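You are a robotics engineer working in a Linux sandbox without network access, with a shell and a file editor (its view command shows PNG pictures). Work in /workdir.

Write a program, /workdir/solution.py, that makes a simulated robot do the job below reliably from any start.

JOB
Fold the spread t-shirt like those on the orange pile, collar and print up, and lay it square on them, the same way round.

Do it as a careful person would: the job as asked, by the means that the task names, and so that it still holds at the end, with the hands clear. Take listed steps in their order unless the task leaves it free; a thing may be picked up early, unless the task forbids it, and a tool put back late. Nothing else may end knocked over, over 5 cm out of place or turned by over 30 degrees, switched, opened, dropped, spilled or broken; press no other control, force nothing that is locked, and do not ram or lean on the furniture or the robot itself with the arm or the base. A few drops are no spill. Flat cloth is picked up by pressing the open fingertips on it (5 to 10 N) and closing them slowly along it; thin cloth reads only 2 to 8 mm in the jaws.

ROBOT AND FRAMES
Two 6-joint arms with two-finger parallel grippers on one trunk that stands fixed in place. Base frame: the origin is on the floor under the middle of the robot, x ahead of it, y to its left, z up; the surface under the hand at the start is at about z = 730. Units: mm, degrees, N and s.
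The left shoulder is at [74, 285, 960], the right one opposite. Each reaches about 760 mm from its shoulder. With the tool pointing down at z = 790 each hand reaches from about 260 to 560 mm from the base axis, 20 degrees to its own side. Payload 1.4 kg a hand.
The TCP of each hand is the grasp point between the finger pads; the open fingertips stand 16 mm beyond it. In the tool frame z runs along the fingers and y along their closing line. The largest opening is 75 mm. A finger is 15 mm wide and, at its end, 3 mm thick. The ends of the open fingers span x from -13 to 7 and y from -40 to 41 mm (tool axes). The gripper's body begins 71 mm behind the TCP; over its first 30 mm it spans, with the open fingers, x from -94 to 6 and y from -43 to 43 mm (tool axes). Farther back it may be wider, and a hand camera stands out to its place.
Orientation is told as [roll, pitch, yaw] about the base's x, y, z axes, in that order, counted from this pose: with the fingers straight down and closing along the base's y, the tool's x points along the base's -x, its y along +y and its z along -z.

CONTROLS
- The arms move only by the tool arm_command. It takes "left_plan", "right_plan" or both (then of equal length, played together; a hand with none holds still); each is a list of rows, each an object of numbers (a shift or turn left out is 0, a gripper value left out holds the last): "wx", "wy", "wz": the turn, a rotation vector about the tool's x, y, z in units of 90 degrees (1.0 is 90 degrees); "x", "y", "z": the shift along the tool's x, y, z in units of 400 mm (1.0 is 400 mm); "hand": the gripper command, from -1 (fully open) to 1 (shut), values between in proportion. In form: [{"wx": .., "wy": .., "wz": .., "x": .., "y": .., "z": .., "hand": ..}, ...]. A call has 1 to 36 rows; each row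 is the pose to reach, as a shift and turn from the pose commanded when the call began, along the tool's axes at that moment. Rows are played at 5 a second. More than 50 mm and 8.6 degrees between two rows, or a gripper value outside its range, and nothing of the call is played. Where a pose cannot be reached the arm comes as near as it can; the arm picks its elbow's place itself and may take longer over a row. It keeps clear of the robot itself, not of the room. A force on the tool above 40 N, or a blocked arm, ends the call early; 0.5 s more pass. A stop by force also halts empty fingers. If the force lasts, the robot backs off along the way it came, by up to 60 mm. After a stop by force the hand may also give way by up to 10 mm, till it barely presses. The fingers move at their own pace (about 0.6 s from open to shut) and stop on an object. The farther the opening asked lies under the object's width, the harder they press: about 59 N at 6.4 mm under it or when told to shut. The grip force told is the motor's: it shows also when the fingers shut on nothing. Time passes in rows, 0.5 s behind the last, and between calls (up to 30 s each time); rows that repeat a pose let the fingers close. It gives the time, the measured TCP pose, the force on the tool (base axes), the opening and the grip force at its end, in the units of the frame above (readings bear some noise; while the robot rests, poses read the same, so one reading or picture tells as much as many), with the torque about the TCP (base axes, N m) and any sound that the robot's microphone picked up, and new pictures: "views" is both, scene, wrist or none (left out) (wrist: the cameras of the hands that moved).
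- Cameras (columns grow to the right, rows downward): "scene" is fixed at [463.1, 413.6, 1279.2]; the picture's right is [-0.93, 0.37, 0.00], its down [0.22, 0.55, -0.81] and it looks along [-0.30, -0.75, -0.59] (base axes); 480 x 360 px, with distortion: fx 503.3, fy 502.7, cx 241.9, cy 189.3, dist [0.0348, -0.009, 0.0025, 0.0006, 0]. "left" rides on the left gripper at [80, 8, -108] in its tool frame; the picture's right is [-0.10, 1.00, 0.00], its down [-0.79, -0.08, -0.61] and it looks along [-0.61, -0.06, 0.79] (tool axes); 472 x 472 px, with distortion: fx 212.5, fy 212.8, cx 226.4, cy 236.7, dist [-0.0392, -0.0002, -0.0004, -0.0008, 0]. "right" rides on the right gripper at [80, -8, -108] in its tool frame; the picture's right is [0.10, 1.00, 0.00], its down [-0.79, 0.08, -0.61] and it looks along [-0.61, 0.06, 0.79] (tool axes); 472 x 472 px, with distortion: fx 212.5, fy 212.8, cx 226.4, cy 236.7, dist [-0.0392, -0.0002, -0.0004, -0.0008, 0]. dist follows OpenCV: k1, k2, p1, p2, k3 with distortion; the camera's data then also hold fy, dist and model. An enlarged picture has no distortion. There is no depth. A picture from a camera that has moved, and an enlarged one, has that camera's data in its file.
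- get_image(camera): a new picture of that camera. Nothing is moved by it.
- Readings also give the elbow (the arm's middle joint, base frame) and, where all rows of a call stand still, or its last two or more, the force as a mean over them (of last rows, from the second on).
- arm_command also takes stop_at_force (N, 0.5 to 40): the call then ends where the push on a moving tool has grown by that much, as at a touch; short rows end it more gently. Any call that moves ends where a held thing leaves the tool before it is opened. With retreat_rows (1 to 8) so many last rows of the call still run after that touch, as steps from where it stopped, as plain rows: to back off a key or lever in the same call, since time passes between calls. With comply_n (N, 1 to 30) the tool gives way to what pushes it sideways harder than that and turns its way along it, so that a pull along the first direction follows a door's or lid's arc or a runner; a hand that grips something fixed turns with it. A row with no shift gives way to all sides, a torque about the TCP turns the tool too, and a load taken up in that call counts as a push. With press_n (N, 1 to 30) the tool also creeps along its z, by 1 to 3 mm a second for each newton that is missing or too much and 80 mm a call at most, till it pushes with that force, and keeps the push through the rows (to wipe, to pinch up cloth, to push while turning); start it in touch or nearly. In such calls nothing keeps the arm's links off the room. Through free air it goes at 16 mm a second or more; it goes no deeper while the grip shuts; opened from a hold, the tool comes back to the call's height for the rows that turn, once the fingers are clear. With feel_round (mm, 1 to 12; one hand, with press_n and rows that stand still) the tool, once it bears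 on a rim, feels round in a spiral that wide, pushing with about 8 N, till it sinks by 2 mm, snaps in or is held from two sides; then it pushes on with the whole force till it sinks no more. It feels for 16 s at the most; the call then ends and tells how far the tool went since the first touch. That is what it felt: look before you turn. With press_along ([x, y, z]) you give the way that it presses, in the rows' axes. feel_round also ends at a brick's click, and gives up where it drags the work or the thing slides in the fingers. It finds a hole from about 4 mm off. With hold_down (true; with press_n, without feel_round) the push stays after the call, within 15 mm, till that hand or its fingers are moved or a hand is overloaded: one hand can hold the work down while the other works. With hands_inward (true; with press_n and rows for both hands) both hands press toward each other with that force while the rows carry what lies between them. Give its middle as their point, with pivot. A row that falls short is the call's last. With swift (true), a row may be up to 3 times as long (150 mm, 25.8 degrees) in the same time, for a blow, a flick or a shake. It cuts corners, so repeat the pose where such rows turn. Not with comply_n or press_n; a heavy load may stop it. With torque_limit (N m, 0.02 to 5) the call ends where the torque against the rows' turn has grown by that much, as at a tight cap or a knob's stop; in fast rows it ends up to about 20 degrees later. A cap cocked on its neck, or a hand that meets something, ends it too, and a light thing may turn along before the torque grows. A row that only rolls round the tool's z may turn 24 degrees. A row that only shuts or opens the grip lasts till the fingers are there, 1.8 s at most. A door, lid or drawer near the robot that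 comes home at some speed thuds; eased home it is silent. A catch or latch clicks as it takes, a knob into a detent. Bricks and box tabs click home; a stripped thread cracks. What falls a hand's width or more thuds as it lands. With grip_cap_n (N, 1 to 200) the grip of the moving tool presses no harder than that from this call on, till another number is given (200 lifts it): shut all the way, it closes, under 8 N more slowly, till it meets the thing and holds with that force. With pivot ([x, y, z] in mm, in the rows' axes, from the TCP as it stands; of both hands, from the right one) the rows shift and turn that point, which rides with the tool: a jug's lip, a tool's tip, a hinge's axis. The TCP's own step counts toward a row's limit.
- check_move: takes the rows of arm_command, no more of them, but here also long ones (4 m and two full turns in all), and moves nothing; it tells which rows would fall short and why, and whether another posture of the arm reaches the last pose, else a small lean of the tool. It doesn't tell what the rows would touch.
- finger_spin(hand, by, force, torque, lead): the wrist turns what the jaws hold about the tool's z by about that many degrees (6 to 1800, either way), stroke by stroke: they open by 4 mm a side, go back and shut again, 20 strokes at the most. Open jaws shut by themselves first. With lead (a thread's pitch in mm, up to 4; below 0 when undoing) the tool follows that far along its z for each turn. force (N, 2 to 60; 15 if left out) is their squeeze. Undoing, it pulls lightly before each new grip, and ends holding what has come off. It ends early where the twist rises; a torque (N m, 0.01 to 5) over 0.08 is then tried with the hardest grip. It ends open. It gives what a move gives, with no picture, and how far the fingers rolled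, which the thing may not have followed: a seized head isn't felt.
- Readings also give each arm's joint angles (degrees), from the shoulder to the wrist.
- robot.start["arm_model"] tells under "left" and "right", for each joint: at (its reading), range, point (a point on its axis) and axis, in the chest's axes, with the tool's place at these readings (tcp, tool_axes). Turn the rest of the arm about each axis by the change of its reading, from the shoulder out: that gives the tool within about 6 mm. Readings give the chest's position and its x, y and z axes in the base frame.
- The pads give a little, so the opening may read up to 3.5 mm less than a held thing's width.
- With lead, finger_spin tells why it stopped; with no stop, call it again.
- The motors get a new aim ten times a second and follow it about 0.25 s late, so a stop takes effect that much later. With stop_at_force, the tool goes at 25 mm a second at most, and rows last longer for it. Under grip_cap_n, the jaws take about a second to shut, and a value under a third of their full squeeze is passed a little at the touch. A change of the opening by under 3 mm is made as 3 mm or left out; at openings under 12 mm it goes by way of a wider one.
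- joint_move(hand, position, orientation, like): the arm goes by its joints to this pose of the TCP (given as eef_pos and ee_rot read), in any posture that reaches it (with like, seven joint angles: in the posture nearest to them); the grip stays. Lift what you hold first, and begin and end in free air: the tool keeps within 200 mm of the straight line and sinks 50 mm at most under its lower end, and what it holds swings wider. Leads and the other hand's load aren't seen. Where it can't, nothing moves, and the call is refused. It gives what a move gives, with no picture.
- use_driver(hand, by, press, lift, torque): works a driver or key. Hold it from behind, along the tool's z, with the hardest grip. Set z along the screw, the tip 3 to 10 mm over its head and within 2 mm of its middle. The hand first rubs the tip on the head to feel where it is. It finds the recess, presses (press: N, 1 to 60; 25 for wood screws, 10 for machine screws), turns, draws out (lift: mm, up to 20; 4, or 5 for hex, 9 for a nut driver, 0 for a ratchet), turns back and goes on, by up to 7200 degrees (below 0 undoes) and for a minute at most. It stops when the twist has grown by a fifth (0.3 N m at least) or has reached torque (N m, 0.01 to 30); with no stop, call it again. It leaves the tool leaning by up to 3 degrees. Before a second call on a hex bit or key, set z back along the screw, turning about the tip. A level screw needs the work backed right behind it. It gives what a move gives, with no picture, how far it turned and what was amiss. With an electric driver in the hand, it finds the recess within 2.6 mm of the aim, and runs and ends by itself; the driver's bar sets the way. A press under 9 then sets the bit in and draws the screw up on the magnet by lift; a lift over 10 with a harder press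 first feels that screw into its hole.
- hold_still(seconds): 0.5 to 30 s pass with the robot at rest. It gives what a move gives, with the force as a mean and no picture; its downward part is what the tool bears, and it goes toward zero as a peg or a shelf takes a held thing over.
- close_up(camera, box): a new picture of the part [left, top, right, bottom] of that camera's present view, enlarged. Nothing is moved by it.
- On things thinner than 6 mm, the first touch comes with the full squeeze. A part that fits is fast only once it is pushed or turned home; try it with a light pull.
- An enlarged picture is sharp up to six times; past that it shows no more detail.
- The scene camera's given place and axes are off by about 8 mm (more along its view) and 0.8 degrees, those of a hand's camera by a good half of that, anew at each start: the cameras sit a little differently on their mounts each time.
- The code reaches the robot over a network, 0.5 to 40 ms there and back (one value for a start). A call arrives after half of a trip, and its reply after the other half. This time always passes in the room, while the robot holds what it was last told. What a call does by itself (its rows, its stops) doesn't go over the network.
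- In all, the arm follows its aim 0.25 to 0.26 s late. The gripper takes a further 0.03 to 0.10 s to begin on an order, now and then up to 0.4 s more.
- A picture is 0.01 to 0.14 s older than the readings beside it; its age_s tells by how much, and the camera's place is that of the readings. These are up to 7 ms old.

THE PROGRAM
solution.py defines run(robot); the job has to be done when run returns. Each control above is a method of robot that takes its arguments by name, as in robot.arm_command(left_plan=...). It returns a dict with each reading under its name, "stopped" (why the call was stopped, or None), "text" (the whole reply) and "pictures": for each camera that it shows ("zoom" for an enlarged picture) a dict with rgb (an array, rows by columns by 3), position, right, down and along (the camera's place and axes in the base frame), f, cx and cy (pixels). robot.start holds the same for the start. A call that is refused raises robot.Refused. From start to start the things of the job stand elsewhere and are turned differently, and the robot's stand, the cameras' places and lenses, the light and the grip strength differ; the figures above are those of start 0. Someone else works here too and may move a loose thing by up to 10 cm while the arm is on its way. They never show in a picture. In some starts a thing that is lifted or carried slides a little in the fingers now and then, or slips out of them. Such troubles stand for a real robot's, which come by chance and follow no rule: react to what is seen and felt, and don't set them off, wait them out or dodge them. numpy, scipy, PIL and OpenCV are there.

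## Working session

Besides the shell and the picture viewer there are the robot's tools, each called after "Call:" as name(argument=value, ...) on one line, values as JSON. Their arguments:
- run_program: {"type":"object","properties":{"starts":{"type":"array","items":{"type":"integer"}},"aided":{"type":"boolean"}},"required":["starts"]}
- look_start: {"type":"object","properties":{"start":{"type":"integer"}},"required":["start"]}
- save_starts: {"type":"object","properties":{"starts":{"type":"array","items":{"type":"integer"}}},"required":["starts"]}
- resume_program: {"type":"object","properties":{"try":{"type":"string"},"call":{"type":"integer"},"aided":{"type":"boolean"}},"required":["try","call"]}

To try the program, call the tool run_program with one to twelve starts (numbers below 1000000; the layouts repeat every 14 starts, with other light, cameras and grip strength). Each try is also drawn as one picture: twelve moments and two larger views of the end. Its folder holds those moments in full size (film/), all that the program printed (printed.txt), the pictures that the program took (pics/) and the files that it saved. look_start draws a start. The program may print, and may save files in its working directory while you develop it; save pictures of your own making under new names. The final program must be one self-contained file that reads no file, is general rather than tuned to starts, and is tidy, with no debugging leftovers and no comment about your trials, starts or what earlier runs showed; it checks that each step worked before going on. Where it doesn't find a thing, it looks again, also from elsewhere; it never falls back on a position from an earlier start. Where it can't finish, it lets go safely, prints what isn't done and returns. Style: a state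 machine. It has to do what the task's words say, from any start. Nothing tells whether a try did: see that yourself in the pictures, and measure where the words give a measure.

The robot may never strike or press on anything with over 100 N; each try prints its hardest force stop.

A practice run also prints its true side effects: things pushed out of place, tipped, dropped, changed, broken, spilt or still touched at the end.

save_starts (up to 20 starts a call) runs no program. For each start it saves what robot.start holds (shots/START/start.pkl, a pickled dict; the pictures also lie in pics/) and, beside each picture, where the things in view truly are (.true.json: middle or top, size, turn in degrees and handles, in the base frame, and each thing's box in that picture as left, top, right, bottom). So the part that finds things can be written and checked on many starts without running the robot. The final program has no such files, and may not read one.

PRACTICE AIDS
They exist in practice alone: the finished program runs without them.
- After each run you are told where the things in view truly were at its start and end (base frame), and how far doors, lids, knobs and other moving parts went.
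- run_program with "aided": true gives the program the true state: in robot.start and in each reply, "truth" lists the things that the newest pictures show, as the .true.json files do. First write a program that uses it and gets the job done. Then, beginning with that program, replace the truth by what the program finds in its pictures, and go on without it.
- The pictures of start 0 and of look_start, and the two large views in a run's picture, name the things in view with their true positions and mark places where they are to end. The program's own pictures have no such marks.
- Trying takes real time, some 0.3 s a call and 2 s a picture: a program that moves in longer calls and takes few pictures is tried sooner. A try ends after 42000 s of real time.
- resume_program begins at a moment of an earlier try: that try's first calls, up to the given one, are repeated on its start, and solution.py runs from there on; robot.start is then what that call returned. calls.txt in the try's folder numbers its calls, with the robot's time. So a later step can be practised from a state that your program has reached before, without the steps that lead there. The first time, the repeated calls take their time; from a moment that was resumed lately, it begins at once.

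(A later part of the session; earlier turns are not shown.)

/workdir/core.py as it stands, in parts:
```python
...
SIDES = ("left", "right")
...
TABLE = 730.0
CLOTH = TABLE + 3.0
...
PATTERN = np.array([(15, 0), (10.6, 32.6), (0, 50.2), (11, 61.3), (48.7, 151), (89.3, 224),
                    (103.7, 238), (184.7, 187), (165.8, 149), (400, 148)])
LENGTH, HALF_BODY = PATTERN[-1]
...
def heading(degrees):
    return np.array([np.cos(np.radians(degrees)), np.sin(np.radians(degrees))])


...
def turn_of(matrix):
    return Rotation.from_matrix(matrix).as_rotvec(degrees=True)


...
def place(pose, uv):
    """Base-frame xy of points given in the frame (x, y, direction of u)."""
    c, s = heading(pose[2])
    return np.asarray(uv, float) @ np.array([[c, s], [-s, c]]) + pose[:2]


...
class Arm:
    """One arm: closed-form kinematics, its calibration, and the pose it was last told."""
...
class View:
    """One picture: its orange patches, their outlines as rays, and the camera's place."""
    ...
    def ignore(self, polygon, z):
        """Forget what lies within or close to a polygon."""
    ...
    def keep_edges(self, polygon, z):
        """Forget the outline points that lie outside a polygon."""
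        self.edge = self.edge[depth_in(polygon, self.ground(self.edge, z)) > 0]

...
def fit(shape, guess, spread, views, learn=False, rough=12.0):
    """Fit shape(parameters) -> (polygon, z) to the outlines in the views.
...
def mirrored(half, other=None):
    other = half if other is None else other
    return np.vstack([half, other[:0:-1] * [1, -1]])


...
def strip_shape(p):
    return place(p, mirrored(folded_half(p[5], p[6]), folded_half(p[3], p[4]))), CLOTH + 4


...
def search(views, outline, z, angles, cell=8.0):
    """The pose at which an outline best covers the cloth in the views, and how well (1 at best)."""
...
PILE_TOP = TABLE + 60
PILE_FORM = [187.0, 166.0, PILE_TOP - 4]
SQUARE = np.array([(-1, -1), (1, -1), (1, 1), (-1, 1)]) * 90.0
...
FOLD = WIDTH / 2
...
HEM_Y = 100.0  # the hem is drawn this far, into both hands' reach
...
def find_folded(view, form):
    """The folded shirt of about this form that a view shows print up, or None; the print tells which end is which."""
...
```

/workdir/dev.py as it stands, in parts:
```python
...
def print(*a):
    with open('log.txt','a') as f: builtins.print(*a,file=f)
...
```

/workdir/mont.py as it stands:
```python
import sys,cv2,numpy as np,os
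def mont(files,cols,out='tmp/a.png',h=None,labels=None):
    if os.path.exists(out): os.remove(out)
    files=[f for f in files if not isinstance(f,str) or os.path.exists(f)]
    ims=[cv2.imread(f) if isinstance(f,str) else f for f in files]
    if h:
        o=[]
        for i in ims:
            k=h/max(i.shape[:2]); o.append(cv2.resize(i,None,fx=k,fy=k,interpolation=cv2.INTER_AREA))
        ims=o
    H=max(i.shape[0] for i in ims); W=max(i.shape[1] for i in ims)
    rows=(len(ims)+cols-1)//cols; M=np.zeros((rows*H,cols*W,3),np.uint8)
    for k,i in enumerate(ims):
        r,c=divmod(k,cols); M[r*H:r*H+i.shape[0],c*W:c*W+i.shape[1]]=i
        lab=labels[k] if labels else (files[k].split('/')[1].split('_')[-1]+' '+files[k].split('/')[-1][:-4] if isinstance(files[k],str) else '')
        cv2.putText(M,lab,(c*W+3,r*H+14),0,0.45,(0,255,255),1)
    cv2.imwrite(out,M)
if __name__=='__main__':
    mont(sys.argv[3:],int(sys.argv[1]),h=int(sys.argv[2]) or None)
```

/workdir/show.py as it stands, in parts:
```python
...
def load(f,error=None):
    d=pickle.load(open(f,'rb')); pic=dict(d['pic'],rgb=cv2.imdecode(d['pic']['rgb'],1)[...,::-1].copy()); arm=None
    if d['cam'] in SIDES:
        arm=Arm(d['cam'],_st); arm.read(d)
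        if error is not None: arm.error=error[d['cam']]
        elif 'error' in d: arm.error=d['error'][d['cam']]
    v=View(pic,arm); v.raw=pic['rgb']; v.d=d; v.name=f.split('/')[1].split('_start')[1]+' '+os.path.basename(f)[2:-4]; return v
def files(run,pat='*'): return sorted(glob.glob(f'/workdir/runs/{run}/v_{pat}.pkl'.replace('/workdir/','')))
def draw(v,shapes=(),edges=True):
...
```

```bash
cd /workdir; sed -n 340,660p p5_job.py; cat res.py; cat t70.py
```

```text
    def release(self, opening, sweeps):
        """Let go with both hands, brush over what was pinched so that it falls flat, and rise."""
        self.check_hold(SIDES)
        self.note_look(*SIDES, "scene")
        self.hands.grip(dict.fromkeys(SIDES, opening))
        routes = {}
        for side, sweep in sweeps.items():
            p, R = self.arms[side].goal
            routes[side] = [self.arms[side].holding(p + R @ FINGERTIP + at(sweep * share, z), R)
                            for share, z in ((0.5, sweep[2]), (1, sweep[2]), (1.1, 35), (0.5, 110))]
        self.hands.move(routes, step=28.0)

    def drag(self, side, route):
        other = SIDES[side == "left"]
        self.hands.go({side: raised(route[0], HOVER), other: PARK[other]}, {side: SHUT})
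        self.hands.press({side: route[0]}, 4.0)
        arm = self.arms[side]
        depth = arm.told[0][2] - arm.nudged(*route[0], -arm.error[:6])[0][2]
        told = [arm.nudged(*raised(pose, depth), -arm.error[:6]) for pose in route[1:]]
        self.hands.send(subdivide({side: arm.told}, {side: told}, 22.0, 7.5))
        arm.goal = route[-1]
        self.hands.go({side: raised(route[-1], HOVER)}, step=35.0)

    def flip_poses(self, shirts):
        return {side: self.arms[side].touching(at(place(shirt, FLIP_GRIPS[side]), CLOTH), wrap(shirt[2]))
                for side, shirt in shirts.items()}

    def ready_to_flip(self):
        poses = self.flip_poses(dict.fromkeys(SIDES, self.shirt))
        if not all(poses.values()) or gap(self.arms, poses) < 45 or any(R[2, 2] > -0.92 for _, R in poses.values()):
            return False
        closer = {side: (p + (0, inward, 0), R) for (side, (p, R)), inward in zip(poses.items(), (-10, 10))}
        return self.hands.possible({side: self.approach(side, pose) + [pose] for side, pose in closer.items()})

    def bite(self):
        """Slide one finger under the fold of the halved shirt and close the other on it from above."""
        arm, yaw, out = self.arms["right"], self.shirt[2] + 90, heading(self.shirt[2])
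        across, spot = tool(yaw, 0, BITE_ROLL)[:, 1] * OPEN / 2, place(self.shirt, (self.shirt[3] + 15, 0))
        if depth_in(folded_shape(self.pile)[0], [spot])[0] > -35:
            raise Trouble("the fold lies too close to the pile")
        pose = arm.touching(at(spot, TABLE + 1) + across, yaw, roll=BITE_ROLL)
        self.track(self.hover({"right": pose})["right"])
        self.hands.go({"right": raised(pose, 45)})
        self.hands.press({"right": pose}, 3.0)
        skimming = raised(pose, arm.tip[2] - (pose[0] + pose[1] @ FINGERTIP)[2] + BITE_CLEARANCE)
        self.hands.go({"right": raised(skimming, 12)})
        self.hands.go({"right": skimming})
        self.note_look("right")
        self.hands.go({"right": (skimming[0] - at(out, 0) * BITE_SLIDE, skimming[1])}, step=12.0)
        shares = np.linspace(0, 1, 7)[1:]
        p, R = arm.goal
        self.hands.send({"right": arm.aims([(p - across * (1, 1, 0.75) * share, R) for share in shares])},
                        {"right": OPEN * (1 - shares)})
        self.hands.grip({"right": SHUT})
        self.note_look("right")
        arm.goal = arm.pose
        self.check_hold(["right"], "the fingers did not catch the fold")

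    def stroke(self, start, direction):
        """Smooth the laid shirt: one finger holds it down while the other, a little higher, brushes outward."""
        arm, sign = self.arms["right"], 1 if direction % 360 < 180 else -1
        pose = arm.touching(at(start, PILE_TOP + STROKE_HEIGHT), direction % 180 - 90, roll=sign * STROKE_ROLL)
        if pose is None:
            return
        p, R = pose
        widths = np.linspace(STROKE_OPENING, OPEN, 7)[1:]
        self.hands.go({"right": raised((p, R), 55)}, {"right": STROKE_OPENING})
        self.hands.press({"right": (p, R)}, STROKE_FORCE)
        self.hands.slide({"right": [sign * R[:, 1] * (STROKE_LAG + (width - STROKE_OPENING) / 2) for width in widths]}, {"right": widths})
        self.hands.go({"right": raised(arm.goal, 55)}, step=28.0)

    def let_go(self):
        """Set down what is held, open the hands and take them up and apart."""
        def move_tips(shifts):
            self.hands.go({side: self.arms[side].holding(self.arms[side].tip + shift, self.arms[side].goal[1])
                           for side, shift in shifts.items()}, step=25.0)

        def drop(tip):
            over_pile = self.pile is not None and np.linalg.norm(tip[:2] - self.pile_middle) < 190
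            return UP * min((PILE_TOP if over_pile else TABLE) + 30 - tip[2], 3)

        holding = {side: drop(arm.tip) for side, arm in self.arms.items() if arm.opening < 10}
        if holding:
            move_tips(holding)
            self.hands.grip(dict.fromkeys(holding, 40.0))
        for level, apart in ((TABLE + 70, 0), (PILE_TOP + 110, 50)):
            move_tips({side: (0, sign * apart, max(level - self.arms[side].tip[2], 0)) for side, sign in zip(SIDES, (1, -1))})
        self.hands.reset()
        self.hands.go(PARK, dict.fromkeys(SIDES, OPEN))

    # ------------------------------------------------------------ states

    def survey(self):
        first, self.first = self.first, []
        for spot in SURVEY_SPOTS:
            views = self.overview(spot)
            pose = search(views, mirrored(PATTERN), CLOTH, range(-180, 180, 6))[0]
            self.shirt = fit(spread_shape, pose, [40, 40, 10], views, rough=20.0)[0]
            self.note("spread", self.shirt, likeness(views, *self.outline()))
            if likeness(views, *self.outline()) > 0.5:
                break
        else:
            raise Trouble("no spread shirt is to be seen")
        x, y = np.clip(place(self.shirt, MIDDLE), (380, -60), (480, 120))
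        views += self.look_at({"left": (at((x, y + 130), CLOTH), -70, 340), "right": (at((x, y - 130), CLOTH), 70, 340)})
        views += self.look_at({"left": (at((x + 60, y + 150), CLOTH), 35, 280),
                               "right": (at((x - 40, y - 150), CLOTH), -30, 280)})
        self.shirt, errors, agree = fit(spread_shape, self.shirt, [40, 40, 10], first + views, learn=True)
        self.note("calibrated", self.shirt, agree, *errors.values())
        if any(share < 0.6 for share, view in zip(agree, first + views) if view.arm and len(view.edge) > 60):
            raise Trouble("the pictures of the shirt do not agree")
        for arm, error in errors.items():
            arm.error = error
            arm.goal = arm.pose
        self.find_pile()
        return "shift"

    def shift(self):
        self.locate(self.without_pile(self.overview(self.middle())), [40, 40, 10], swing=60)
        if self.ready_to_flip():
            return "flip"
        middle = place(self.shirt, MIDDLE)
        goal = np.array([np.clip(middle[0], 445, 470), max(np.clip(middle[1], 0, 100), self.pile_middle[1] + 360)])
        spots = np.array([(u, v * sign) for u, v in DRAG_SPOTS for sign in (1, -1)], float)
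        moves = np.array([heading(a) * d for a in range(0, 360, 10) for d in range(40, 281, 20)])
        uv, move = np.repeat(spots, len(moves), 0), np.tile(moves, (len(spots), 1))
        xy = place(self.shirt, uv)
        ends, angles = dragged(self.shirt, xy, move)
        length = np.linalg.norm(move, axis=1)
        pushing = ((mirrored(PATTERN)[:, None] - uv) * local(np.r_[0, 0, self.shirt[2]], move)).sum(2).max(0) / length
        cost = ((((ends - goal) / [18, 45]) ** 2).sum(1) + (wrap(angles - READY_ANGLE) / 7) ** 2
                + (length / 120) ** 2 + (pushing / 90) ** 2)
        self.drags += 1
        for k in np.argsort(cost)[:400 if self.drags <= MOST_DRAGS else 0]:
            for side, arm in self.arms.items():
                yaw = bearing(xy[k] + move[k] / 2 - arm.base[:2])
                route = [arm.touching(at(xy[k] + move[k] * share, CLOTH), yaw, 34) for share in (0, 0.5, 1)]
                if all(route) and min(p[0] for p, _ in route) > 265:
                    self.note("drag", side, uv[k], move[k], ends[k], angles[k], cost[k])
                    self.drag(side, route)
                    self.shirt = np.r_[place(np.r_[ends[k], angles[k]], -MIDDLE), angles[k]]
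                    return "shift"
        raise Trouble("the shirt cannot be slid within reach")

    def flip(self):
        poses = self.flip_poses(dict.fromkeys(SIDES, self.shirt))
        closer = self.flip_poses({side: self.track(view) for side, view in self.hover(poses).items()})
        self.press_on({side: closer[side] or poses[side] for side in SIDES}, FLIP_OPENING)
        self.pinch(dict.fromkeys(SIDES, (0, 0)), FLIP_OPENING)
        self.check_hold(SIDES, "the fingers did not catch the cloth")
        left, right = (self.arms[side].tip[:2] for side in SIDES)
        middle, angle, half = (left + right) / 2, bearing(left - right), np.linalg.norm(left - right) / 2 + 1.5

        def follow(stations, **pace):
            self.hands.move({side: [self.arms[side].holding(at(xy + sign * half * heading(yaw), z), tool(yaw))
                                    for xy, z, yaw in stations] for side, sign in zip(SIDES, (1, -1))}, **pace)
            self.check_hold(SIDES)

        hang = np.array([HANG[0], WORK_Y])
        follow([(middle, 790, angle)], step=25.0)
        follow([(middle + (hang - middle) * share, z, angle + (90 - angle) * spun)
                for share, z, spun in ((0, 900, 0.2), (0.2, 1000, 0.6), (0.5, HANG[1], 0.9), (1, HANG[1], 1))], step=32.0, rest=2)
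        self.note_look("scene")
        follow([(np.array([x, WORK_Y]), z, 90) for x, z in LAY], step=27.0)
        self.release(45.0, dict.fromkeys(SIDES, UP * 10))
        self.shape = flipped_shape
        self.shirt = np.array([LAY[-1][0] + 27 - FOLD, WORK_Y - 215, 90, FOLD, FOLD])
        return "side"

    def side(self):
        self.locate(self.without_pile(self.overview((400, self.middle()[1]))), [30, 30, 8, 15, 15])
        top, bottom = np.clip(STRIP_WIDTHS - self.shirt[3:5], FOLD - 10, FOLD + 4)
        holds = self.take_edges(SIDE_EDGES, 1.0)
        self.shirt[:2] += np.mean([self.arms[side].tip[:2] - place(self.shirt, uv) - offset
                                   for side, (uv, offset) in holds.items()], axis=0)
        routes = {}
        for side, edge in SIDE_EDGES.items():
            u, v = edge.uv - heading(edge.outward) * edge.bite
            fold = top + (bottom - top) * u / LENGTH + SIDE_LOOP[side]
            routes[side] = [self.arms[side].holding(
                at(place(self.shirt, (u, fold + (v - fold) * np.cos(a))), CLOTH + 14 * a / np.pi + max(v - fold, 35) * 0.75 * np.sin(a)),
                tool(self.shirt[2] + edge.yaw * np.cos(a))) for a in np.radians([40, 65, 90, 115, 140, 160, 180])]
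        self.hands.move(routes, step=25.0)
        self.release(36.0, {side: at(heading(self.shirt[2] - 90) * 40, lift) for side, lift in zip(SIDES, (0, 9))})
        self.shape, self.shirt = strip_shape, np.r_[self.shirt, top, bottom]
        return "halve"

    def halve(self):
        self.locate(self.without_pile(self.overview(self.middle())), [20, 20, 5, 8, 8, 20, 20])
        top, bottom = (self.shirt[5:7] - self.shirt[3:5]) / 2
        width = self.shirt[3:7].sum() / 2
        holds = self.take_shoulders()
        self.note("grips", *[x for hold in holds.values() for x in hold])
        shoulders = np.mean([hold.uv[0] for hold in holds.values()])
        line = np.r_[place(self.shirt, (0, top)), self.shirt[2] + np.degrees((bottom - top) / LENGTH)]
        draw = LENGTH - (HEM_Y - line[1]) / heading(line[2])[1]
        hem = np.r_[place(line, (LENGTH - draw, 0)), line[2]]

        def station(side, back, height, attitudes, lead=0):
            """A hand that holds the cloth nearer to the collar keeps farther from the fold, so that both sides are taut."""
            u, v = holds[side].uv
            back, height = (back, height) + unit(np.array([back - DEPTH, height])) * (shoulders - u + lead * LEAD[side])
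            return self.arms[side].holding(at(place(hem, (-back, v - top + SPREAD[side])), CLOTH + height),
                                           attitude(hem[2] - 90, *attitudes[side]))

        def follow(stations, **pace):
            self.hands.move({side: [station(side, *point) for point in stations] for side in SIDES}, step=25.0, **pace)
            self.check_hold(SIDES)

        lifted = LENGTH - draw - shoulders + 15
        follow([(lifted, 35, RISING, 1), ((lifted + DRAW[0]) / 2, DRAW[1] * 0.7, ALOFT, 1), (*DRAW, ALOFT, 1), (*DRAW, ALOFT, 1)]
               + [(*point, ALOFT) for point in ARC_UP], rest=1)
        hem = self.find_hem(hem)
        follow([(*point, ALOFT, -1.5) for point in ARC_DOWN] + [(*LANDED, LANDING, -1.5)])
        self.release(18.0, {side: at(heading(hem[2] + outward) * 45, lift) for side, (outward, lift) in BRUSH.items()})
        self.shape = folded_shape
        self.shirt = np.r_[place(hem, (10, 0)), hem[2] - 180, DEPTH, width + 4, CLOTH + 12]
        self.hands.go({"left": self.arms["left"].holding(self.arms["left"].tip + (0, 150, 60), tool(-10))})
        self.hands.go({"left": PARK["left"]})
        return "carry"

    def carry(self):
        self.find_pile()
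        views = [view for yaw, ahead in ((0, 0), (45, 40))
                 for view in self.look_at({"right": (at(place(self.shirt, (DEPTH / 2 + ahead, 0)), CLOTH), yaw, 290)})]
        self.locate(self.without_pile(views), [20, 20, 5, 12, 8, 1])
        self.bite()
        arm = self.arms["right"]
        yaw, spin = self.shirt[2] + 90, wrap(self.pile[2] - self.shirt[2]) - TRAIL
        self.note("bite", *((self.shirt[3], 0) + local(self.shirt, arm.tip[:2]) * (-1, 1)))
        route = ([(arm.tip[:2] + heading(self.shirt[2]) * 25, 25, 0, BITE_ROLL)]
                 + [(place(self.pile, uv), *rest) for uv, *rest in CARRYING])
        self.hands.move({"right": [arm.holding(at(xy, TABLE + z), tool(yaw + spin * share, 0, roll)) for xy, z, share, roll in route]},
                        step=28.0, rest=1)
        self.check_hold(["right"])
        return "lay"

    def lay(self):
        arm = self.arms["right"]
        self.follow_pile()

        def laying(uv, z, most):
            """The hand rolls toward the robot no farther than the robot's stand allows."""
            tip = at(place(self.pile, np.add(uv, (self.pile[3], 0))), PILE_TOP + z)
            for roll in np.arange(most, -36, -5):
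                R = tool(self.pile[2] + 90 - TRAIL, 0, roll)
                if arm.clears(tip - R @ FINGERTIP, R):
                    break
            return arm.holding(tip, R)

        self.hands.move({"right": [laying(*point) for point in LAYING]}, step=20.0)
        self.check_hold(["right"])
        self.note_look("right", "scene")
        self.hands.grip({"right": 40.0})
        p, R = arm.goal
        back = p + R @ FINGERTIP - R[:, 2] * 40 + at(heading(self.pile[2]), 0) * 8
        self.hands.move({"right": [arm.holding(back, R), arm.holding(back + UP * 90, R)]}, step=20.0)
        return "smooth"

    def smooth(self):
        laid = self.find_laid()
        for uv, direction in STROKES:
            self.stroke(place(laid, np.add(uv, (laid[3], 0))), laid[2] + direction)
        return "inspect"

    def inspect(self):
        laid = self.find_laid()
        self.hands.go(PARK)
        self.note_look("scene")
        top, below = (local(self.pile, folded_shape(shirt)[0]) for shirt in (laid, self.pile))
        edges = np.abs(np.r_[top.min(0) - below.min(0), top.max(0) - below.max(0)]).max()
        size = np.abs(laid[3:5] - self.pile[3:5]).max()
        verdict = "Done" if max(edges, size) <= TOLERANCE else "Not done neatly"
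        print(f"{verdict}: the shirt lies on the pile, its size off by {size:.0f} mm and its edges by up to {edges:.0f} mm")
        return None

    def recover(self):
        """Let go, see what form the shirt is in, and go on from there."""
        self.let_go()
        if self.pile is None:
            return "survey"
        for spot in SURVEY_SPOTS:
            views, found = self.without_pile(self.overview(spot)), []
            for state, (shape, sizes, angles) in FORMS.items():
                shirt = np.r_[search(views, *shape(np.r_[0, 0, 0, sizes]), angles)[0], sizes]
                shirt = fit(shape, shirt, [20, 20, 6] + [8] * len(sizes), views, rough=20.0)[0]
                found.append((likeness(views, *shape(shirt)), state, shape, shirt))
            self.note("forms", *[(state, round(like, 2)) for like, state, _, _ in found])
            like, state, shape, shirt = max(found, key=lambda entry: entry[0])
            if like > 0.75 and shape is folded_shape:
                views = self.look_at({"right": (at(place(shirt, (DEPTH / 2, 0)), CLOTH), 0, 290)})
                shirt = find_folded(self.without_pile(views)[0], FORMS[state][1])
            if like > 0.75 and shirt is not None:
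                self.shape, self.shirt = shape, shirt
                return state
        return "inspect" if {"carry", "lay", "smooth", "inspect"} & set(self.setbacks) else "give_up"

    def give_up(self):
        print("Not done:", next(LEFT_TO_DO[state] for state in reversed(self.setbacks) if state in LEFT_TO_DO))
        self.let_go()
        return None


def run(robot):
    job, state = Job(robot), "survey"
    while state:
        state = job.step(state)
"""Resuming a clean try: rebuild the calibration from its survey pictures, then experiment."""
import os,re,glob,json,pickle,numpy as np,cv2
from core import *
import core, wrap as W
def rebuild(robot,source):
    start=int(re.search(r'start(\d+)',os.getcwd()).group(1)); d=f'/workdir/runs/{source}_start{start}'
    core.Job.note=lambda self,*a: W.log('  >',*a); core.Job.note_look=lambda self,*c: self.hands.look(*c)
    spy=W.Spy(robot); spy.start=dict(robot.start,pictures={}); job=Job(spy); spy.job=job; spy.state='res'
    cache=d+'/errors.pkl'
    if not os.path.exists(cache):
        mounts={}
        for side,arm in job.arms.items():
            pic=robot.get_image(camera=side)['pictures'][side]; p,R=arm.reading
            mounts[side]=R.T@(np.array(pic['position'])-p),R.T@np.array([pic['right'],pic['down'],pic['along']]).T
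        views=[]; keep={s:(a.reading,a.opening) for s,a in job.arms.items()}
        for f in sorted(glob.glob(d+'/pics/*.png'))[:10]:
            pic=json.load(open(f[:-3]+'json')); pic['rgb']=cv2.imread(f)[...,::-1].copy(); side=f[:-4].split('_')[-1]; arm=job.arms.get(side)
            if arm:
                R=np.array([pic['right'],pic['down'],pic['along']]).T@mounts[side][1].T; U,_,V=np.linalg.svd(R); R=U@V
                arm.reading=np.array(pic['position'])-R@mounts[side][0],R; arm.opening=75
            views.append(View(pic,arm))
        pose=search(views[3:6],mirrored(PATTERN),CLOTH,range(-180,180,6))[0]
        shirt=fit(spread_shape,pose,[40,40,10],views[3:6],rough=20.0)[0]
        _,errors,agree=fit(spread_shape,shirt,[40,40,10],views,learn=True); W.log('agree',agree)
        for s,a in job.arms.items(): a.reading,a.opening=keep[s]
        pickle.dump({a.side:e for a,e in errors.items()},open(cache,'wb'))
    for s,e in pickle.load(open(cache,'rb')).items():
        a=job.arms[s]; a.error=e; a.goal=a.pose; W.log(s,e)
    return job,spy
def zoom(job,spy,point,name,r=45):
    v=job.hands.look('scene')[0]; c=v.pixels(np.array([point[:2]]),point[2])[0]
    box=[int(np.clip(c[0]-r*1.33,0,480-2.66*r)),int(np.clip(c[1]-r,0,360-2*r))]; box+=[box[0]+int(2.66*r),box[1]+2*r]
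    cv2.imwrite(name+'.png',spy.r.close_up(camera='scene',box=box)['pictures']['zoom']['rgb'][...,::-1])
def bundle_look(job,m):
    hands=job.hands; l=hands.arms['left']; hands.go({'left':l.holding(l.tip+(0,150,60),tool(-10))}); hands.go({'left':PARK['left']})
    hands.go({'right':hands.arms['right'].viewing(at(m[:2]-(0,50),CLOTH),0,290)},{'right':OPEN},rest=1); hands.look('right')
def stepwise(robot,source):
    job,spy=rebuild(robot,source); hands,arms=job.hands,job.arms
    m=(arms['left'].tip+arms['right'].tip)/2; k=[0]
    def shot(): zoom(job,spy,m+(0,0,15),'z_%02d'%k[0],55); hands.look('left','right'); k[0]+=1
    shot(); hands.grip(dict.fromkeys(SIDES,18.0)); shot()
    goals={s:arms[s].goal for s in SIDES}
    for share,z in ((0.5,None),(1,None),(1.1,35),(0.9,60),(0.5,110)):
        poses={}
        for s,(outward,lift) in BRUSH.items():
            p,R=goals[s]; poses[s]=arms[s].holding(p+R@FINGERTIP+at(heading(90+outward)*45*share,z or lift),R)
        hands.go(poses,step=28.0); shot()
    bundle_look(job,m)
# stepwise release pictures: t70.py DIR
from show import *
d=sys.argv[1]; Z=sorted(glob.glob(f'runs/{d}/z_*.png')); L=files(d,'*res_left'); R=files(d,'*res_right')
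ims=[cv2.resize(cv2.imread(f),(400,300)) for f in Z]
ims.append(cv2.resize(load(R[-1]).raw[20:245,80:380,::-1],(400,300)))
mont(ims,4,labels=[str(i) for i in range(len(ims))]); os.rename('tmp/a.png','tmp/a1.png')
mont([cv2.resize(load(f).raw[90:300,90:370,::-1],(400,300),interpolation=cv2.INTER_CUBIC) for f in R[:-1]]+[cv2.resize(load(f).raw[90:300,90:370,::-1],(400,300),interpolation=cv2.INTER_CUBIC) for f in L[:5]],4)
```

```bash
cd /workdir; cat show.py; echo ------; cat t66.py; echo ------; cat wrap.py; echo -----; cat build.sh; ls runs/072_start185 runs/072_start185/pics | head -80; cat runs/072_start185/printed.txt
```

```text
import pickle,glob,sys,os,cv2,numpy as np
from core import *
from mont import mont
np.set_printoptions(precision=1,suppress=True,linewidth=200)
_st=pickle.load(open('/workdir/shots/0/start.pkl','rb'))
def load(f,error=None):
    d=pickle.load(open(f,'rb')); pic=dict(d['pic'],rgb=cv2.imdecode(d['pic']['rgb'],1)[...,::-1].copy()); arm=None
    if d['cam'] in SIDES:
        arm=Arm(d['cam'],_st); arm.read(d)
        if error is not None: arm.error=error[d['cam']]
        elif 'error' in d: arm.error=d['error'][d['cam']]
    v=View(pic,arm); v.raw=pic['rgb']; v.d=d; v.name=f.split('/')[1].split('_start')[1]+' '+os.path.basename(f)[2:-4]; return v
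def files(run,pat='*'): return sorted(glob.glob(f'/workdir/runs/{run}/v_{pat}.pkl'.replace('/workdir/','')))
def draw(v,shapes=(),edges=True):
    im=v.raw[...,::-1].copy()
    if edges and len(v.edge):
        for p in v.pixels(v.ground(v.edge,733),733): cv2.circle(im,(int(round(p[0])),int(round(p[1]))),1,(0,255,0),-1)
    for poly,z in shapes:
        pts=np.vstack([np.linspace(a,b,12) for a,b in zip(poly,np.roll(poly,-1,0))]); px=v.pixels(pts,z)
        for a,b in zip(px[:-1],px[1:]):
            if a[0]!=-9 and b[0]!=-9: cv2.line(im,tuple(np.round(a).astype(int).tolist()),tuple(np.round(b).astype(int).tolist()),(255,255,0),1)
    return im
def top(views,z,x0,x1,y0,y1,res=1.0):
    """orthophoto, +x up, +y left; each point from the view that sees it most steeply"""
    xy=np.stack(np.meshgrid(np.arange(x1,x0,-res),np.arange(y1,y0,-res),indexing='ij'),-1).astype(float)
    out=np.zeros(xy.shape[:2]+(3,),np.uint8); best=np.full(xy.shape[:2],1e9)
    for v in views:
        px=v.pixels(xy,z); im=cv2.remap(v.raw,px[...,0],px[...,1],cv2.INTER_LINEAR); seen=cv2.remap(1-v.hidden,px[...,0],px[...,1],cv2.INTER_NEAREST)>0
        d=np.linalg.norm(xy-v.camera()[0][:2],axis=2); m=seen&(d<best); out[m]=im[m][:,::-1]; best[m]=d[m]
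    return out
if __name__=='__main__':
    vs=[load(f) for a in sys.argv[3:] for f in files(*a.split(':'))]
    mont([v.raw[...,::-1] for v in vs],int(sys.argv[1]),h=int(sys.argv[2]) or None,labels=[v.name for v in vs])
------
# clean run: strip (left overview), hem view, bundle, laid, final  (t66.py RUN starts)
import sys,glob,json,cv2,numpy as np
from core import *
from show import top
from mont import mont
run=sys.argv[1]; ims=[];lab=[]
def pic(f):
    d=json.load(open(f[:-3]+'json')); d['rgb']=cv2.imread(f)[...,::-1].copy(); v=View(d); v.raw=d['rgb']; return v
for s in sys.argv[2:]:
    d=f'runs/{run}_start{s}'
    fs=sorted(glob.glob(d+'/pics/*_right.png')); ls=sorted(glob.glob(d+'/pics/*_left.png')); sc=sorted(glob.glob(d+'/pics/*_scene.png'))
    n=int(sc[-1].split('/')[-1][:3])
    a,b=pic(f'{d}/pics/{n-2:03d}_left.png'),pic(f'{d}/pics/{n-1:03d}_right.png')
    im=top([a,b],737,260,560,-180,320,1.6); ims.append(np.ascontiguousarray(np.rot90(im))); lab.append(s)
    ims.append(cv2.resize(pic(ls[-1]).raw[:330,60:400,::-1],None,fx=.95,fy=.95)); lab.append('hem')
    p=pic(fs[-8]); g=find_folded(p,[DEPTH,WIDTH,CLOTH+12]); 
    xy=grid(np.zeros(3),np.arange(250,650,4.),np.arange(-200,250,4.)); m=p.evidence(xy,745)>0; c=xy[m].mean(0)
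    im=top([p],748,c[0]-125,c[0]+125,c[1]-125,c[1]+125,.8); ims.append(np.ascontiguousarray(np.rot90(im,-1))); lab.append('bundle')
    p=pic(fs[-10]); g=find_folded(p,PILE_FORM); g=fit(folded_shape,g,[20,20,10,10,10,1],[p])[0]; c=place(g,(g[3]/2,0))
    ims.append(top([pic(fs[-4])],812,c[0]-125,c[0]+125,c[1]-125,c[1]+125,.8)); lab.append('laid')
H=313
rows=[np.hstack([cv2.putText(cv2.resize(i,(int(i.shape[1]*H/i.shape[0]),H)),l,(3,14),0,.5,(0,255,255)) for i,l in zip(ims[k:k+4],lab[k:k+4])]) for k in range(0,len(ims),4)]
cv2.imwrite('tmp/a.png',np.vstack(rows))
------
"""Development wrapper: logs, pickles and variants around core.py."""
import os, pickle, time, traceback, glob, re, shutil
import numpy as np, cv2
import core
np.set_printoptions(precision=1,suppress=True,linewidth=200)
def log(*a):
    with open('log.txt','a') as f: print(*[round(float(x),2) if isinstance(x,float) else x for x in a],file=f)
class Spy:
    def __init__(s,robot): s.r=robot; s.start=robot.start; s.Refused=robot.Refused; s.job=None; s.state='start'; s.n=0; s.k=0; s.trace=[]; s.t0=time.time(); s.last=robot.start; s.keep(robot.start)
    def keep(s,rep):
        for name,pic in (rep.get('pictures') or {}).items():
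            d={k:v for k,v in rep.items() if k not in('pictures','text','arm_model')}; d['cam']=name
            d['pic']=dict(pic,rgb=cv2.imencode('.png',pic['rgb'][...,::-1])[1])
            if s.job: d['error']={h:a.error.copy() for h,a in s.job.arms.items()}
            pickle.dump(d,open('v_%03d_%s_%s.pkl'%(s.k,s.state,name),'wb')); s.k+=1
        for t in rep.get('truth') or []:
            if 'neck' in t:
                now=np.r_[t['centre'],t['top_z'],t['neck'],np.ravel([c[:2] for c in t['own_corners']])].astype(int)
                if np.abs(now-s.__dict__.get('tr',0)).max()>2: s.tr=now; log('      T mid',now[:3],'top',now[3],'neck',now[4:7],'hem',now[7:11],'slv',now[11:])
                break
    def __getattr__(s,name):
        f=getattr(s.r,name)
        def call(**kw):
            s.n+=1
            try: rep=f(**kw)
            except s.Refused as e: log('REFUSED',name,e); raise
            if name=='get_image': pass
            elif name=='check_move': log('  check',rep['text'][:200]); return rep
            elif name=='joint_move': log('  joint_move',kw['hand'],rep['stopped'])
            else:
                out=[]
                for h in core.SIDES:
                    if h+'_plan' in kw:
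                        a=s.job.arms[h]; r=kw[h+'_plan'][-1]; p,R=a.told
                        told=(p+R@np.array([r['x'],r['y'],r['z']])*400,R@core.turn(np.array([r['wx'],r['wy'],r['wz']])*90))
                        a.read(rep); s.trace.append(dict(n=s.n,state=s.state,side=h,told=told,before=a.told,reading=a.reading,goal=a.goal,pose=a.pose,F=rep[h+'_force'],M=rep[h+'_wrist_torque'],press='press_n' in kw,rows=len(kw[h+'_plan']),op=rep[h+'_opening'],stop=rep['stopped']))
                        out.append('%s tip%s err%s told%s F%s op %.1f/%.0f'%(h[0],a.tip.round().astype(int).tolist(),(a.pose[0]-a.goal[0]).round().astype(int).tolist(),(told[0]-a.reading[0]).round().astype(int).tolist(),np.round(rep[h+'_force']).astype(int).tolist(),rep[h+'_opening'],rep[h+'_grip_force']))
                log('  #%d t%.1f r%d %s%s'%(s.n,rep['time_s'],time.time()-s.t0,'P ' if 'press_n' in kw else '',' | '.join(out).replace(', ',',')),'STOP '+rep['stopped'] if rep['stopped'] else '')
                pickle.dump(s.trace,open('trace.pkl','wb'))
            s.last={**{k:v for k,v in s.last.items() if k not in('pictures','truth')},**rep}; s.keep(s.last)
            return rep
        return call
SOURCE='*'
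def key(rep): return '%.1f_%.1f_%.1f'%(rep['time_s'],rep['left_eef_pos'][0],rep['right_eef_pos'][0])
def main(robot,vary=None,until=None):
    start=int(re.search(r'start(\d+)',os.getcwd()).group(1)); shutil.copy(core.__file__,'core_used.py')
    if vary: log('variant',vary(start))
    core.Job.note=lambda self,*a: log('  >',*a); core.Job.note_look=lambda self,*c: self.hands.look(*c)
    spy=Spy(robot); state='survey'
    if robot.start['time_s']>1:
        saved=[pickle.load(open(f,'rb')) for f in glob.glob('/workdir/runs/%s_start%d/state_*.pkl'%(SOURCE,start))]
        t,state,blob=min(saved,key=lambda d:abs(d[0]-robot.start['time_s'])); job=pickle.loads(blob); job.hands.robot=spy; log('resumed',t,robot.start['time_s'],state)
    else: job=core.Job(spy)
    spy.job=job; n=0
    try:
        while state and state!=until and n<40:
            log('==',state,'after call',spy.n); spy.state=state; n+=1
            job.hands.robot=None; pickle.dump((spy.last['time_s'],state,pickle.dumps(job)),open('state_%02d_%s.pkl'%(n,state),'wb')); job.hands.robot=spy
            state=job.step(state) if hasattr(job,'step') else getattr(job,state)()
    except Exception as e:
        log(traceback.format_exc()); print(state,repr(e)[:150])
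    print('end',state,'t=%.0f real=%.0f'%(spy.last['time_s'],time.time()-spy.t0))
-----
cat p1_head.py p2_arm.py p3_vision.py p4_motion.py p5_job.py > core.py
runs/072_start185:
calls.txt
film
film.png
pics
printed.txt
solution.py

runs/072_start185/pics:
000_left.json
000_left.png
000_right.json
000_right.png
000_scene.json
000_scene.png
002_left.json
002_left.png
003_right.json
003_right.png
004_scene.json
004_scene.png
006_left.json
006_left.png
007_right.json
007_right.png
010_left.json
010_left.png
011_right.json
011_right.png
013_right.json
013_right.png
015_right.json
015_right.png
018_left.json
018_left.png
019_right.json
019_right.png
020_scene.json
020_scene.png
030_left.json
030_left.png
031_right.json
031_right.png
032_scene.json
032_scene.png
043_left.json
043_left.png
044_right.json
044_right.png
045_scene.json
045_scene.png
048_left.json
048_left.png
049_right.json
049_right.png
056_left.json
056_left.png
057_right.json
057_right.png
070_left.json
070_left.png
071_right.json
071_right.png
072_scene.json
072_scene.png
074_left.json
074_left.png
075_right.json
075_right.png
083_left.json
083_left.png
084_right.json
084_right.png
094_left.json
094_left.png
095_right.json
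095_right.png
096_scene.json
096_scene.png
100_left.json
Done: the shirt lies on the pile, its size off by 8 mm and its edges by up to 21 mm
```

```bash
cd /workdir; sed -n 120,145p runs/072_start185/calls.txt | cut -c1-300; ls shots; cat runs/072_start185/pics/132_left.json; cat mock.py | head -60
```

```text
120 139.9 s arm_command
121 139.9 s get_image
122 142.4 s arm_command
123 142.4 s get_image
124 144.6 s arm_command
125 144.6 s get_image
126 147.6 s arm_command
127 147.6 s get_image
128 148.4 s arm_command
129 149.1 s arm_command
130 149.8 s arm_command
131 150.7 s arm_command
132 151.4 s arm_command
133 152.1 s arm_command
134 152.8 s arm_command
135 153.6 s arm_command
136 154.7 s arm_command
137 156.4 s arm_command
138 157.1 s arm_command
139 162.8 s arm_command
140 162.8 s get_image
141 166.2 s arm_command
142 167.1 s arm_command
143 169.3 s arm_command
144 172.6 s arm_command
145 172.6 s get_image
0
1
10
11
12
13
2
3
4
5
6
7
8
9
{"position": [331.6, 13.5, 917.7], "right": [-0.0475, 0.8705, -0.49], "down": [0.5618, 0.4289, 0.7075], "along": [0.8259, -0.2417, -0.5093], "f": 212.5, "cx": 226.4, "cy": 236.7, "fy": 212.8, "dist": [-0.0392, -0.0002, -0.0004, -0.0008, 0], "model": "radial", "age_s": 0.094}import pickle,sys,copy,traceback
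import core,os
if os.environ.get('VARY'): import solution
from core import *
np.set_printoptions(precision=0,suppress=True,linewidth=200)
L=pickle.load(open('tmp/layouts.pkl','rb'))
class Refused(Exception): pass
class Mock:
    Refused=Refused
    def __init__(s,k):
        s.start=pickle.load(open(f'shots/{k}/start.pkl','rb')); s.arms={h:Arm(h,s.start) for h in SIDES}
        s.pose={h:s.arms[h].reading for h in SIDES}; s.op={h:75. for h in SIDES}; s.t=0; s.pile=np.r_[L[k][1][0]+90,L[k][1][1],180,187,166,785.]
        s.mount={}
        for h in SIDES:
            pic=s.start['pictures'][h]; p,R=s.pose[h]
            s.mount[h]=(R.T@(np.array(pic['position'])-p),R.T@np.array([pic['right'],pic['down'],pic['along']]).T)
        s.job=None; s.truth=L[k][0]; s.state='survey'; s.stats={}; s.calls=0; s.pics=0
    def reply(s,cams=()):
        r={'stopped':None,'text':'','time_s':s.t,'pictures':{}}
        for h in SIDES:
            p,R=s.pose[h]; r[h+'_eef_pos']=p; r[h+'_ee_rot']=Rotation.from_matrix(R@tool(0).T).as_euler('xyz',degrees=True)
            r[h+'_opening']=max(s.op[h],3.); r[h+'_force']=[0,0,max(0,(738-(p+R@FINGERTIP)[2])*.6)]; r[h+'_grip_force']=10; r[h+'_joint angles']=[0]*7
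        for c in cams:
            s.pics+=1
            pic=dict(s.start['pictures'][c]); img=np.full_like(pic['rgb'],150)
            if c in SIDES:
                p,R=s.pose[c]; A=R@s.mount[c][1]; pic.update(position=p+R@s.mount[c][0],right=A[:,0],down=A[:,1],along=A[:,2])
            pic['rgb']=img; v=View(pic)
            u=np.mgrid[:img.shape[0],:img.shape[1]][::-1].reshape(2,-1).T; key=(c,)
            if key not in s.__dict__.setdefault('rays',{}): s.rays[key]=v.rays(u)
            shirt=spread_shape(s.truth) if s.state=='survey' else s.job.shape(s.job.shirt)
            if s.state in('smooth','inspect'): s.pile[5]=820; shirt=folded_shape(s.pile)
            ink=(place(s.pile,[(100,-50),(145,-50),(145,50),(100,50)]),s.pile[5])
            for (poly,z),col in ((shirt,(220,120,50)),(folded_shape(s.pile),(220,120,50)),(ink,(90,70,140))):
                g=v.ground(s.rays[key],z); M=np.zeros((2400,2400),np.uint8); cv2.fillPoly(M,[np.round((poly+[200,1200]-0.5)*8).astype(np.int32)],1,shift=3)
                gi=np.clip(g+[200,1200],0,2399).astype(int); img.reshape(-1,3)[M[gi[:,1],gi[:,0]]>0]=col
            r['pictures'][c]=pic
        return r
    def get_image(s,camera): return {'pictures':s.reply([camera])['pictures']}
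    def check_move(s,**kw): return {'text':'every row is in reach'}
    def joint_move(s,**kw): return s.reply()
    def hold_still(s,seconds): s.t+=seconds; return s.reply()
    def arm_command(s,left_plan=None,right_plan=None,views=None,**kw):
        plans={h:p for h,p in zip(SIDES,(left_plan,right_plan)) if p}; base=dict(s.pose); n=len(next(iter(plans.values()))); assert n<=36 and all(len(p)==n for p in plans.values())
        st=s.stats.setdefault(s.state,dict(gap=999,bad=0,t=0)); st['t']+=n*.2+.5; s.calls+=1
        for i in range(n):
            for h,pl in plans.items():
                r=pl[i]; p,R=base[h]; q=(p+R@np.array([r['x'],r['y'],r['z']])*400,R@turn(np.array([r['wx'],r['wy'],r['wz']])*90))
                assert np.linalg.norm(q[0]-s.pose[h][0])<50 and np.linalg.norm(turn_of(q[1].T@s.pose[h][1]))<8.6
                s.pose[h]=q; s.op[h]=(1-r['hand'])*37.5 if 'hand' in r else s.op[h]
                a=s.arms[h].posture(*q)[0]; lim=s.arms[h].limits; c=q[0]+HAND_BALLS[:,:3]@q[1].T
                if a[2]<15 or np.any(a<lim[:,0]+1) or np.any(a>lim[:,1]-1) or np.any(np.linalg.norm(c-np.clip(c,*SHELF),axis=1)<HAND_BALLS[:,3]):
                    st['bad']+=1; st['eg']=(h,q[0].round().tolist(),a.round().tolist())
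            st['gap']=min(st['gap'],round(gap(s.arms,s.pose)))
            s.__dict__.setdefault('all',[]).append((s.state,s.calls,i,dict(s.pose),dict(s.op)))
            if os.environ.get('GAP')==s.state: print(s.calls,i,round(gap(s.arms,s.pose)),[(s.pose[h][0].round().tolist(),round(np.degrees(np.arccos(-s.pose[h][1][2,2])))) for h in SIDES])
        s.t+=n*.2+.5
        return s.reply({'wrist':list(plans),'both':list(plans)+['scene'],'scene':['scene']}.get(views,()))
core.FRICTION_LAG[:]=0.01
core.Arm.resync=lambda self: setattr(self,'told',self.reading)
```

```bash
cd /workdir; python t66.py 072 185 186 192 194
```

```text
(no output)
```

View /workdir/tmp/a.png

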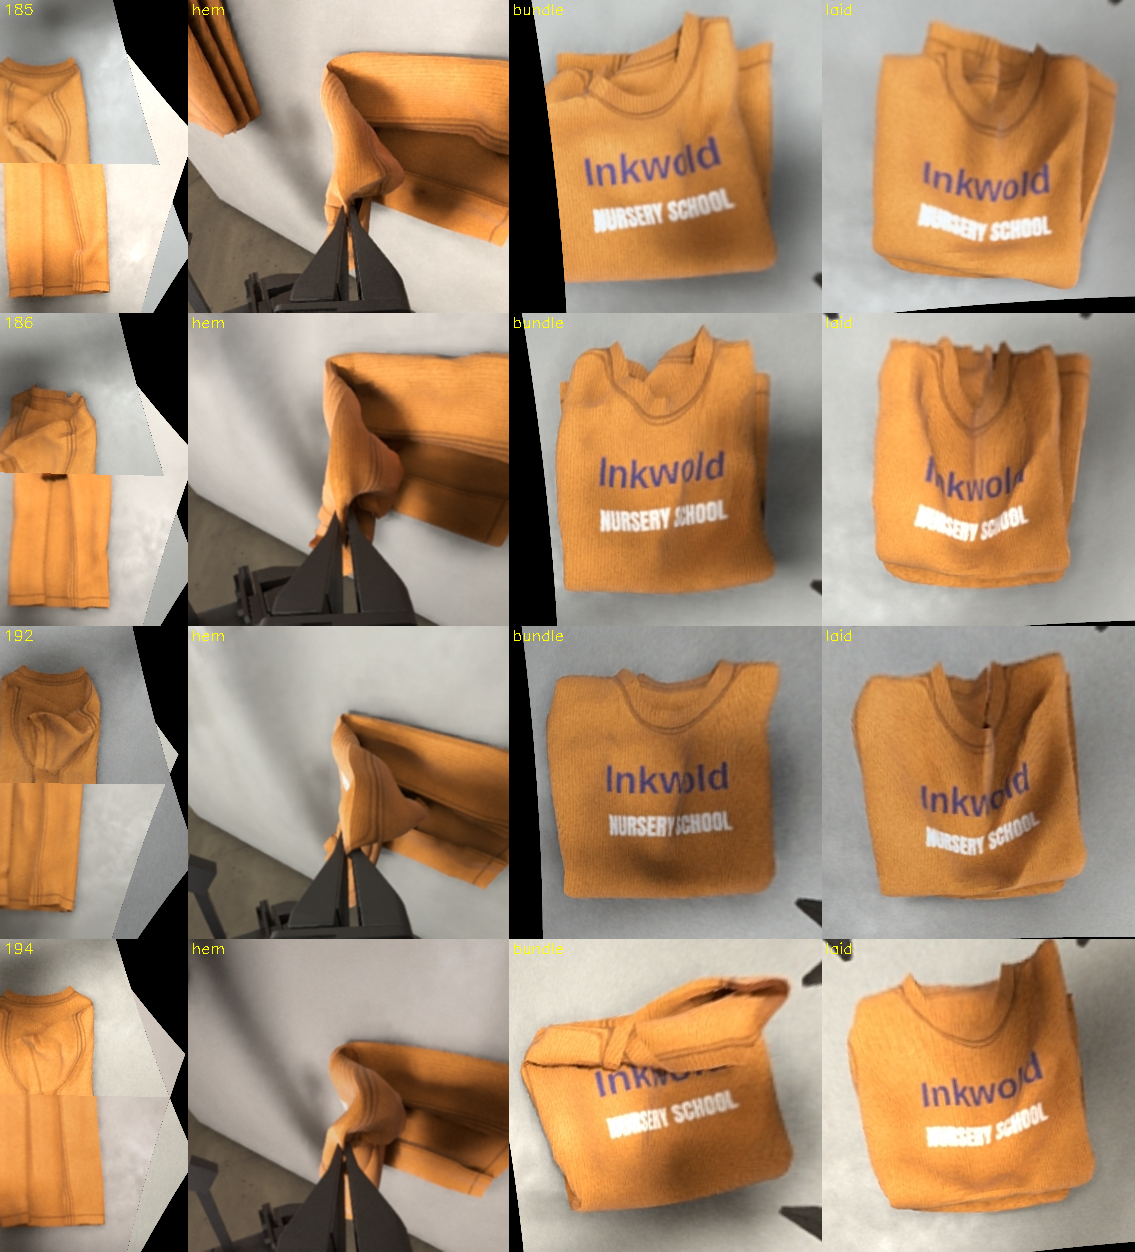

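```bash
cd /workdir; cat > off.py <<'E'
"""Offline views of clean tries, with the calibration rebuilt from their survey pictures."""
import os,glob,json,pickle,numpy as np,cv2
from core import *
np.set_printoptions(precision=1,suppress=True,linewidth=200)
ST=pickle.load(open('/workdir/shots/0/start.pkl','rb'))
def mounts(st):
    out={}
    for side in SIDES:
        a=Arm(side,st); p,R=a.reading; pic=st['pictures'][side]
        out[side]=R.T@(np.array(pic['position'])-p),R.T@np.array([pic['right'],pic['down'],pic['along']]).T
    return out
M=mounts(ST)
class Try:
    def __init__(s,run,start):
        s.d=f'/workdir/runs/{run}_start{start}'; s.arms={h:Arm(h,ST) for h in SIDES}; s.files=sorted(glob.glob(s.d+'/pics/*.png'))
        cache=s.d+'/errors_off.pkl'
        if not os.path.exists(cache):
            views=[s.view(f) for f in s.files[:10]]
            pose=search(views[3:6],mirrored(PATTERN),CLOTH,range(-180,180,6))[0]
            shirt=fit(spread_shape,pose,[40,40,10],views[3:6],rough=20.0)[0]
            _,errors,agree=fit(spread_shape,shirt,[40,40,10],views,learn=True)
            pickle.dump({a.side:e for a,e in errors.items()},open(cache,'wb'))
        for h,e in pickle.load(open(cache,'rb')).items(): s.arms[h].error=e
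    def named(s,cam): return [f for f in s.files if f.endswith(cam+'.png')]
    def view(s,f,opening=75):
        pic=json.load(open(f[:-3]+'json')); pic['rgb']=cv2.imread(f)[...,::-1].copy(); side=f[:-4].split('_')[-1]; arm=s.arms.get(side)
        if arm:
            R=np.array([pic['right'],pic['down'],pic['along']]).T@M[side][1].T; U,_,V=np.linalg.svd(R); R=U@V
            arm.reading=np.array(pic['position'])-R@M[side][0],R; arm.opening=opening
        v=View(pic,arm); v.raw=pic['rgb']; v.tip=arm.tip if arm else None; return v
    def strip(s):
        n=int(s.named('scene')[-1].split('/')[-1][:3])
        vs=[s.view(f'{s.d}/pics/{n-2:03d}_left.png'),s.view(f'{s.d}/pics/{n-1:03d}_right.png'),s.view(f'{s.d}/pics/{n:03d}_scene.png')]
        pile=s.pile()
        for v in vs:
            for z in (TABLE,PILE_TOP): v.ignore(place(pile,(pile[3]/2,0))+SQUARE,z)
        g=np.r_[search(vs,*strip_shape(np.r_[0,0,0,[FOLD]*4]),range(78,103,6))[0],[FOLD]*4]
        return fit(strip_shape,g,[20,20,5,8,8,20,20],vs,rough=20.0)[0]
    def pile(s):
        fs=s.named('right'); vs=[s.view(fs[-10]),s.view(fs[-9])]
        g=find_folded(vs[0],PILE_FORM); return fit(folded_shape,g,[20,20,10,10,10,2],vs)[0]
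if __name__=='__main__':
    for k in range(4):
        m=mounts(pickle.load(open(f'/workdir/shots/{k}/start.pkl','rb'))); print([(m[h][0],turn_of(M[h][1].T@m[h][1])) for h in SIDES])
E
python off.py
cat > t73.py <<'E'
# hem fit offline: t73.py RUN starts
import sys
from off import *
from show import draw
from mont import mont
ims=[];lab=[]
for st in sys.argv[2:]:
    t=Try(sys.argv[1],st); sh=t.strip(); top,bottom=(sh[5:7]-sh[3:5])/2
    line=np.r_[place(sh,(0,top)),sh[2]+np.degrees((bottom-top)/LENGTH)]; dr=LENGTH-(HEM_Y-line[1])/heading(line[2])[1]; hem=np.r_[place(line,(LENGTH-dr,0)),line[2]]
    def end(p): return place(p,[(-300,-p[3]),(0,-p[3]),(0,p[3]),(-300,p[3])]),CLOTH+6
    view,half=t.view(t.named('left')[-1],3),sh[[4,6]].mean()
    view.keep_edges(place(hem,[(-120,-half-45),(50,-half-45),(50,half+45),(-120,half+45)]),CLOTH)
    found,_,agree=fit(end,np.r_[hem,half],[15,18,4,3],[view],rough=20.0)
    print(st,'strip',sh,'hem',hem,'found-hem',found-np.r_[hem,half],'agree',agree,len(view.edge))
    ims.append(draw(view,[end(found)])[:330]); lab.append(st)
mont(ims,4,h=260,labels=lab)
E
python t73.py 072 $(seq 184 195)
```

```text
[(array([  79.4,    8.3, -107.8]), array([ 0.,  0., -0.])), (array([  79.4,   -8.3, -108.3]), array([-0.,  0.,  0.]))]
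[(array([  79.1,    8.3, -107.8]), array([-0. , -0.1,  0.1])), (array([  79.7,   -8.4, -108.2]), array([-0., -0.,  0.]))]
[(array([  80.1,    7.3, -107.7]), array([-0.1, -0.1,  0.1])), (array([  79.9,   -7.3, -108. ]), array([-0.1, -0.1,  0.1]))]
[(array([  79.6,    8.4, -107.7]), array([-0., -0.,  0.])), (array([  79.6,   -8. , -108.4]), array([-0. , -0. ,  0.1]))]
184 strip [ 482.2 -106.5   89.4   85.9   93.8   75.4   77.7] hem [491. 100.  89.] found-hem [ 4.  -4.2  0.3  0.3] agree [1.] 90
185 strip [ 497.1 -114.9   92.    83.2   88.7   69.3   87.9] hem [492.8 100.   93. ] found-hem [-50.4  -5.6   5.5  -0.3] agree [1.] 86
186 strip [ 456.4 -107.1   86.9   86.    87.    61.    77.7] hem [476.1 100.   88. ] found-hem [-41.  -18.8   6.9   0.1] agree [1.] 105
187 strip [ 498.2 -108.3   92.1   84.3   80.2   86.    88.7] hem [487.9 100.   92.6] found-hem [-8.5  1.1  0.1  1.1] agree [1.] 94
188 strip [ 489.8 -104.1   92.3   85.8   88.6   81.3   88.1] hem [482.7 100.   92.6] found-hem [-25.9  -4.    5.7   0.8] agree [1.] 104
189 strip [ 476.4 -102.9   89.6   89.1   92.    76.6   87.3] hem [482.3 100.   90.1] found-hem [ 3.1 -0.2 -3.9 -0.1] agree [1.] 94
190 strip [ 481.9 -101.6   89.2   95.7   82.    71.8   77.3] hem [491.7 100.   90.6] found-hem [-9.1 -8.   2.6  1.7] agree [1.] 97
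191 strip [ 476.  -105.2   86.8   87.4   81.3   80.    93.6] hem [486.  100.   88.3] found-hem [-18.    6.8   3.1   3. ] agree [1.] 93
192 strip [ 498.2 -107.5   89.9   85.5   83.1   86.8   82.4] hem [498.5 100.   89.7] found-hem [-15.6  -0.1   0.6   1.8] agree [1.] 92
193 strip [ 478.7 -107.9   86.3   90.5   71.4   85.8   93.6] hem [487.4 100.   88.2] found-hem [11.6  5.2 -3.4 -0.4] agree [1.] 88
194 strip [ 490.6 -108.6   91.    85.1   86.9   85.6   87.7] hem [486.7 100.   91. ] found-hem [-14.   -1.6   2.9   0.8] agree [1.] 97
195 strip [ 474.9 -102.1   87.4   94.2   85.9   83.3   76. ] hem [489.4 100.   87.4] found-hem [-9.3  0.3  1.5  1.3] agree [1.] 96
```

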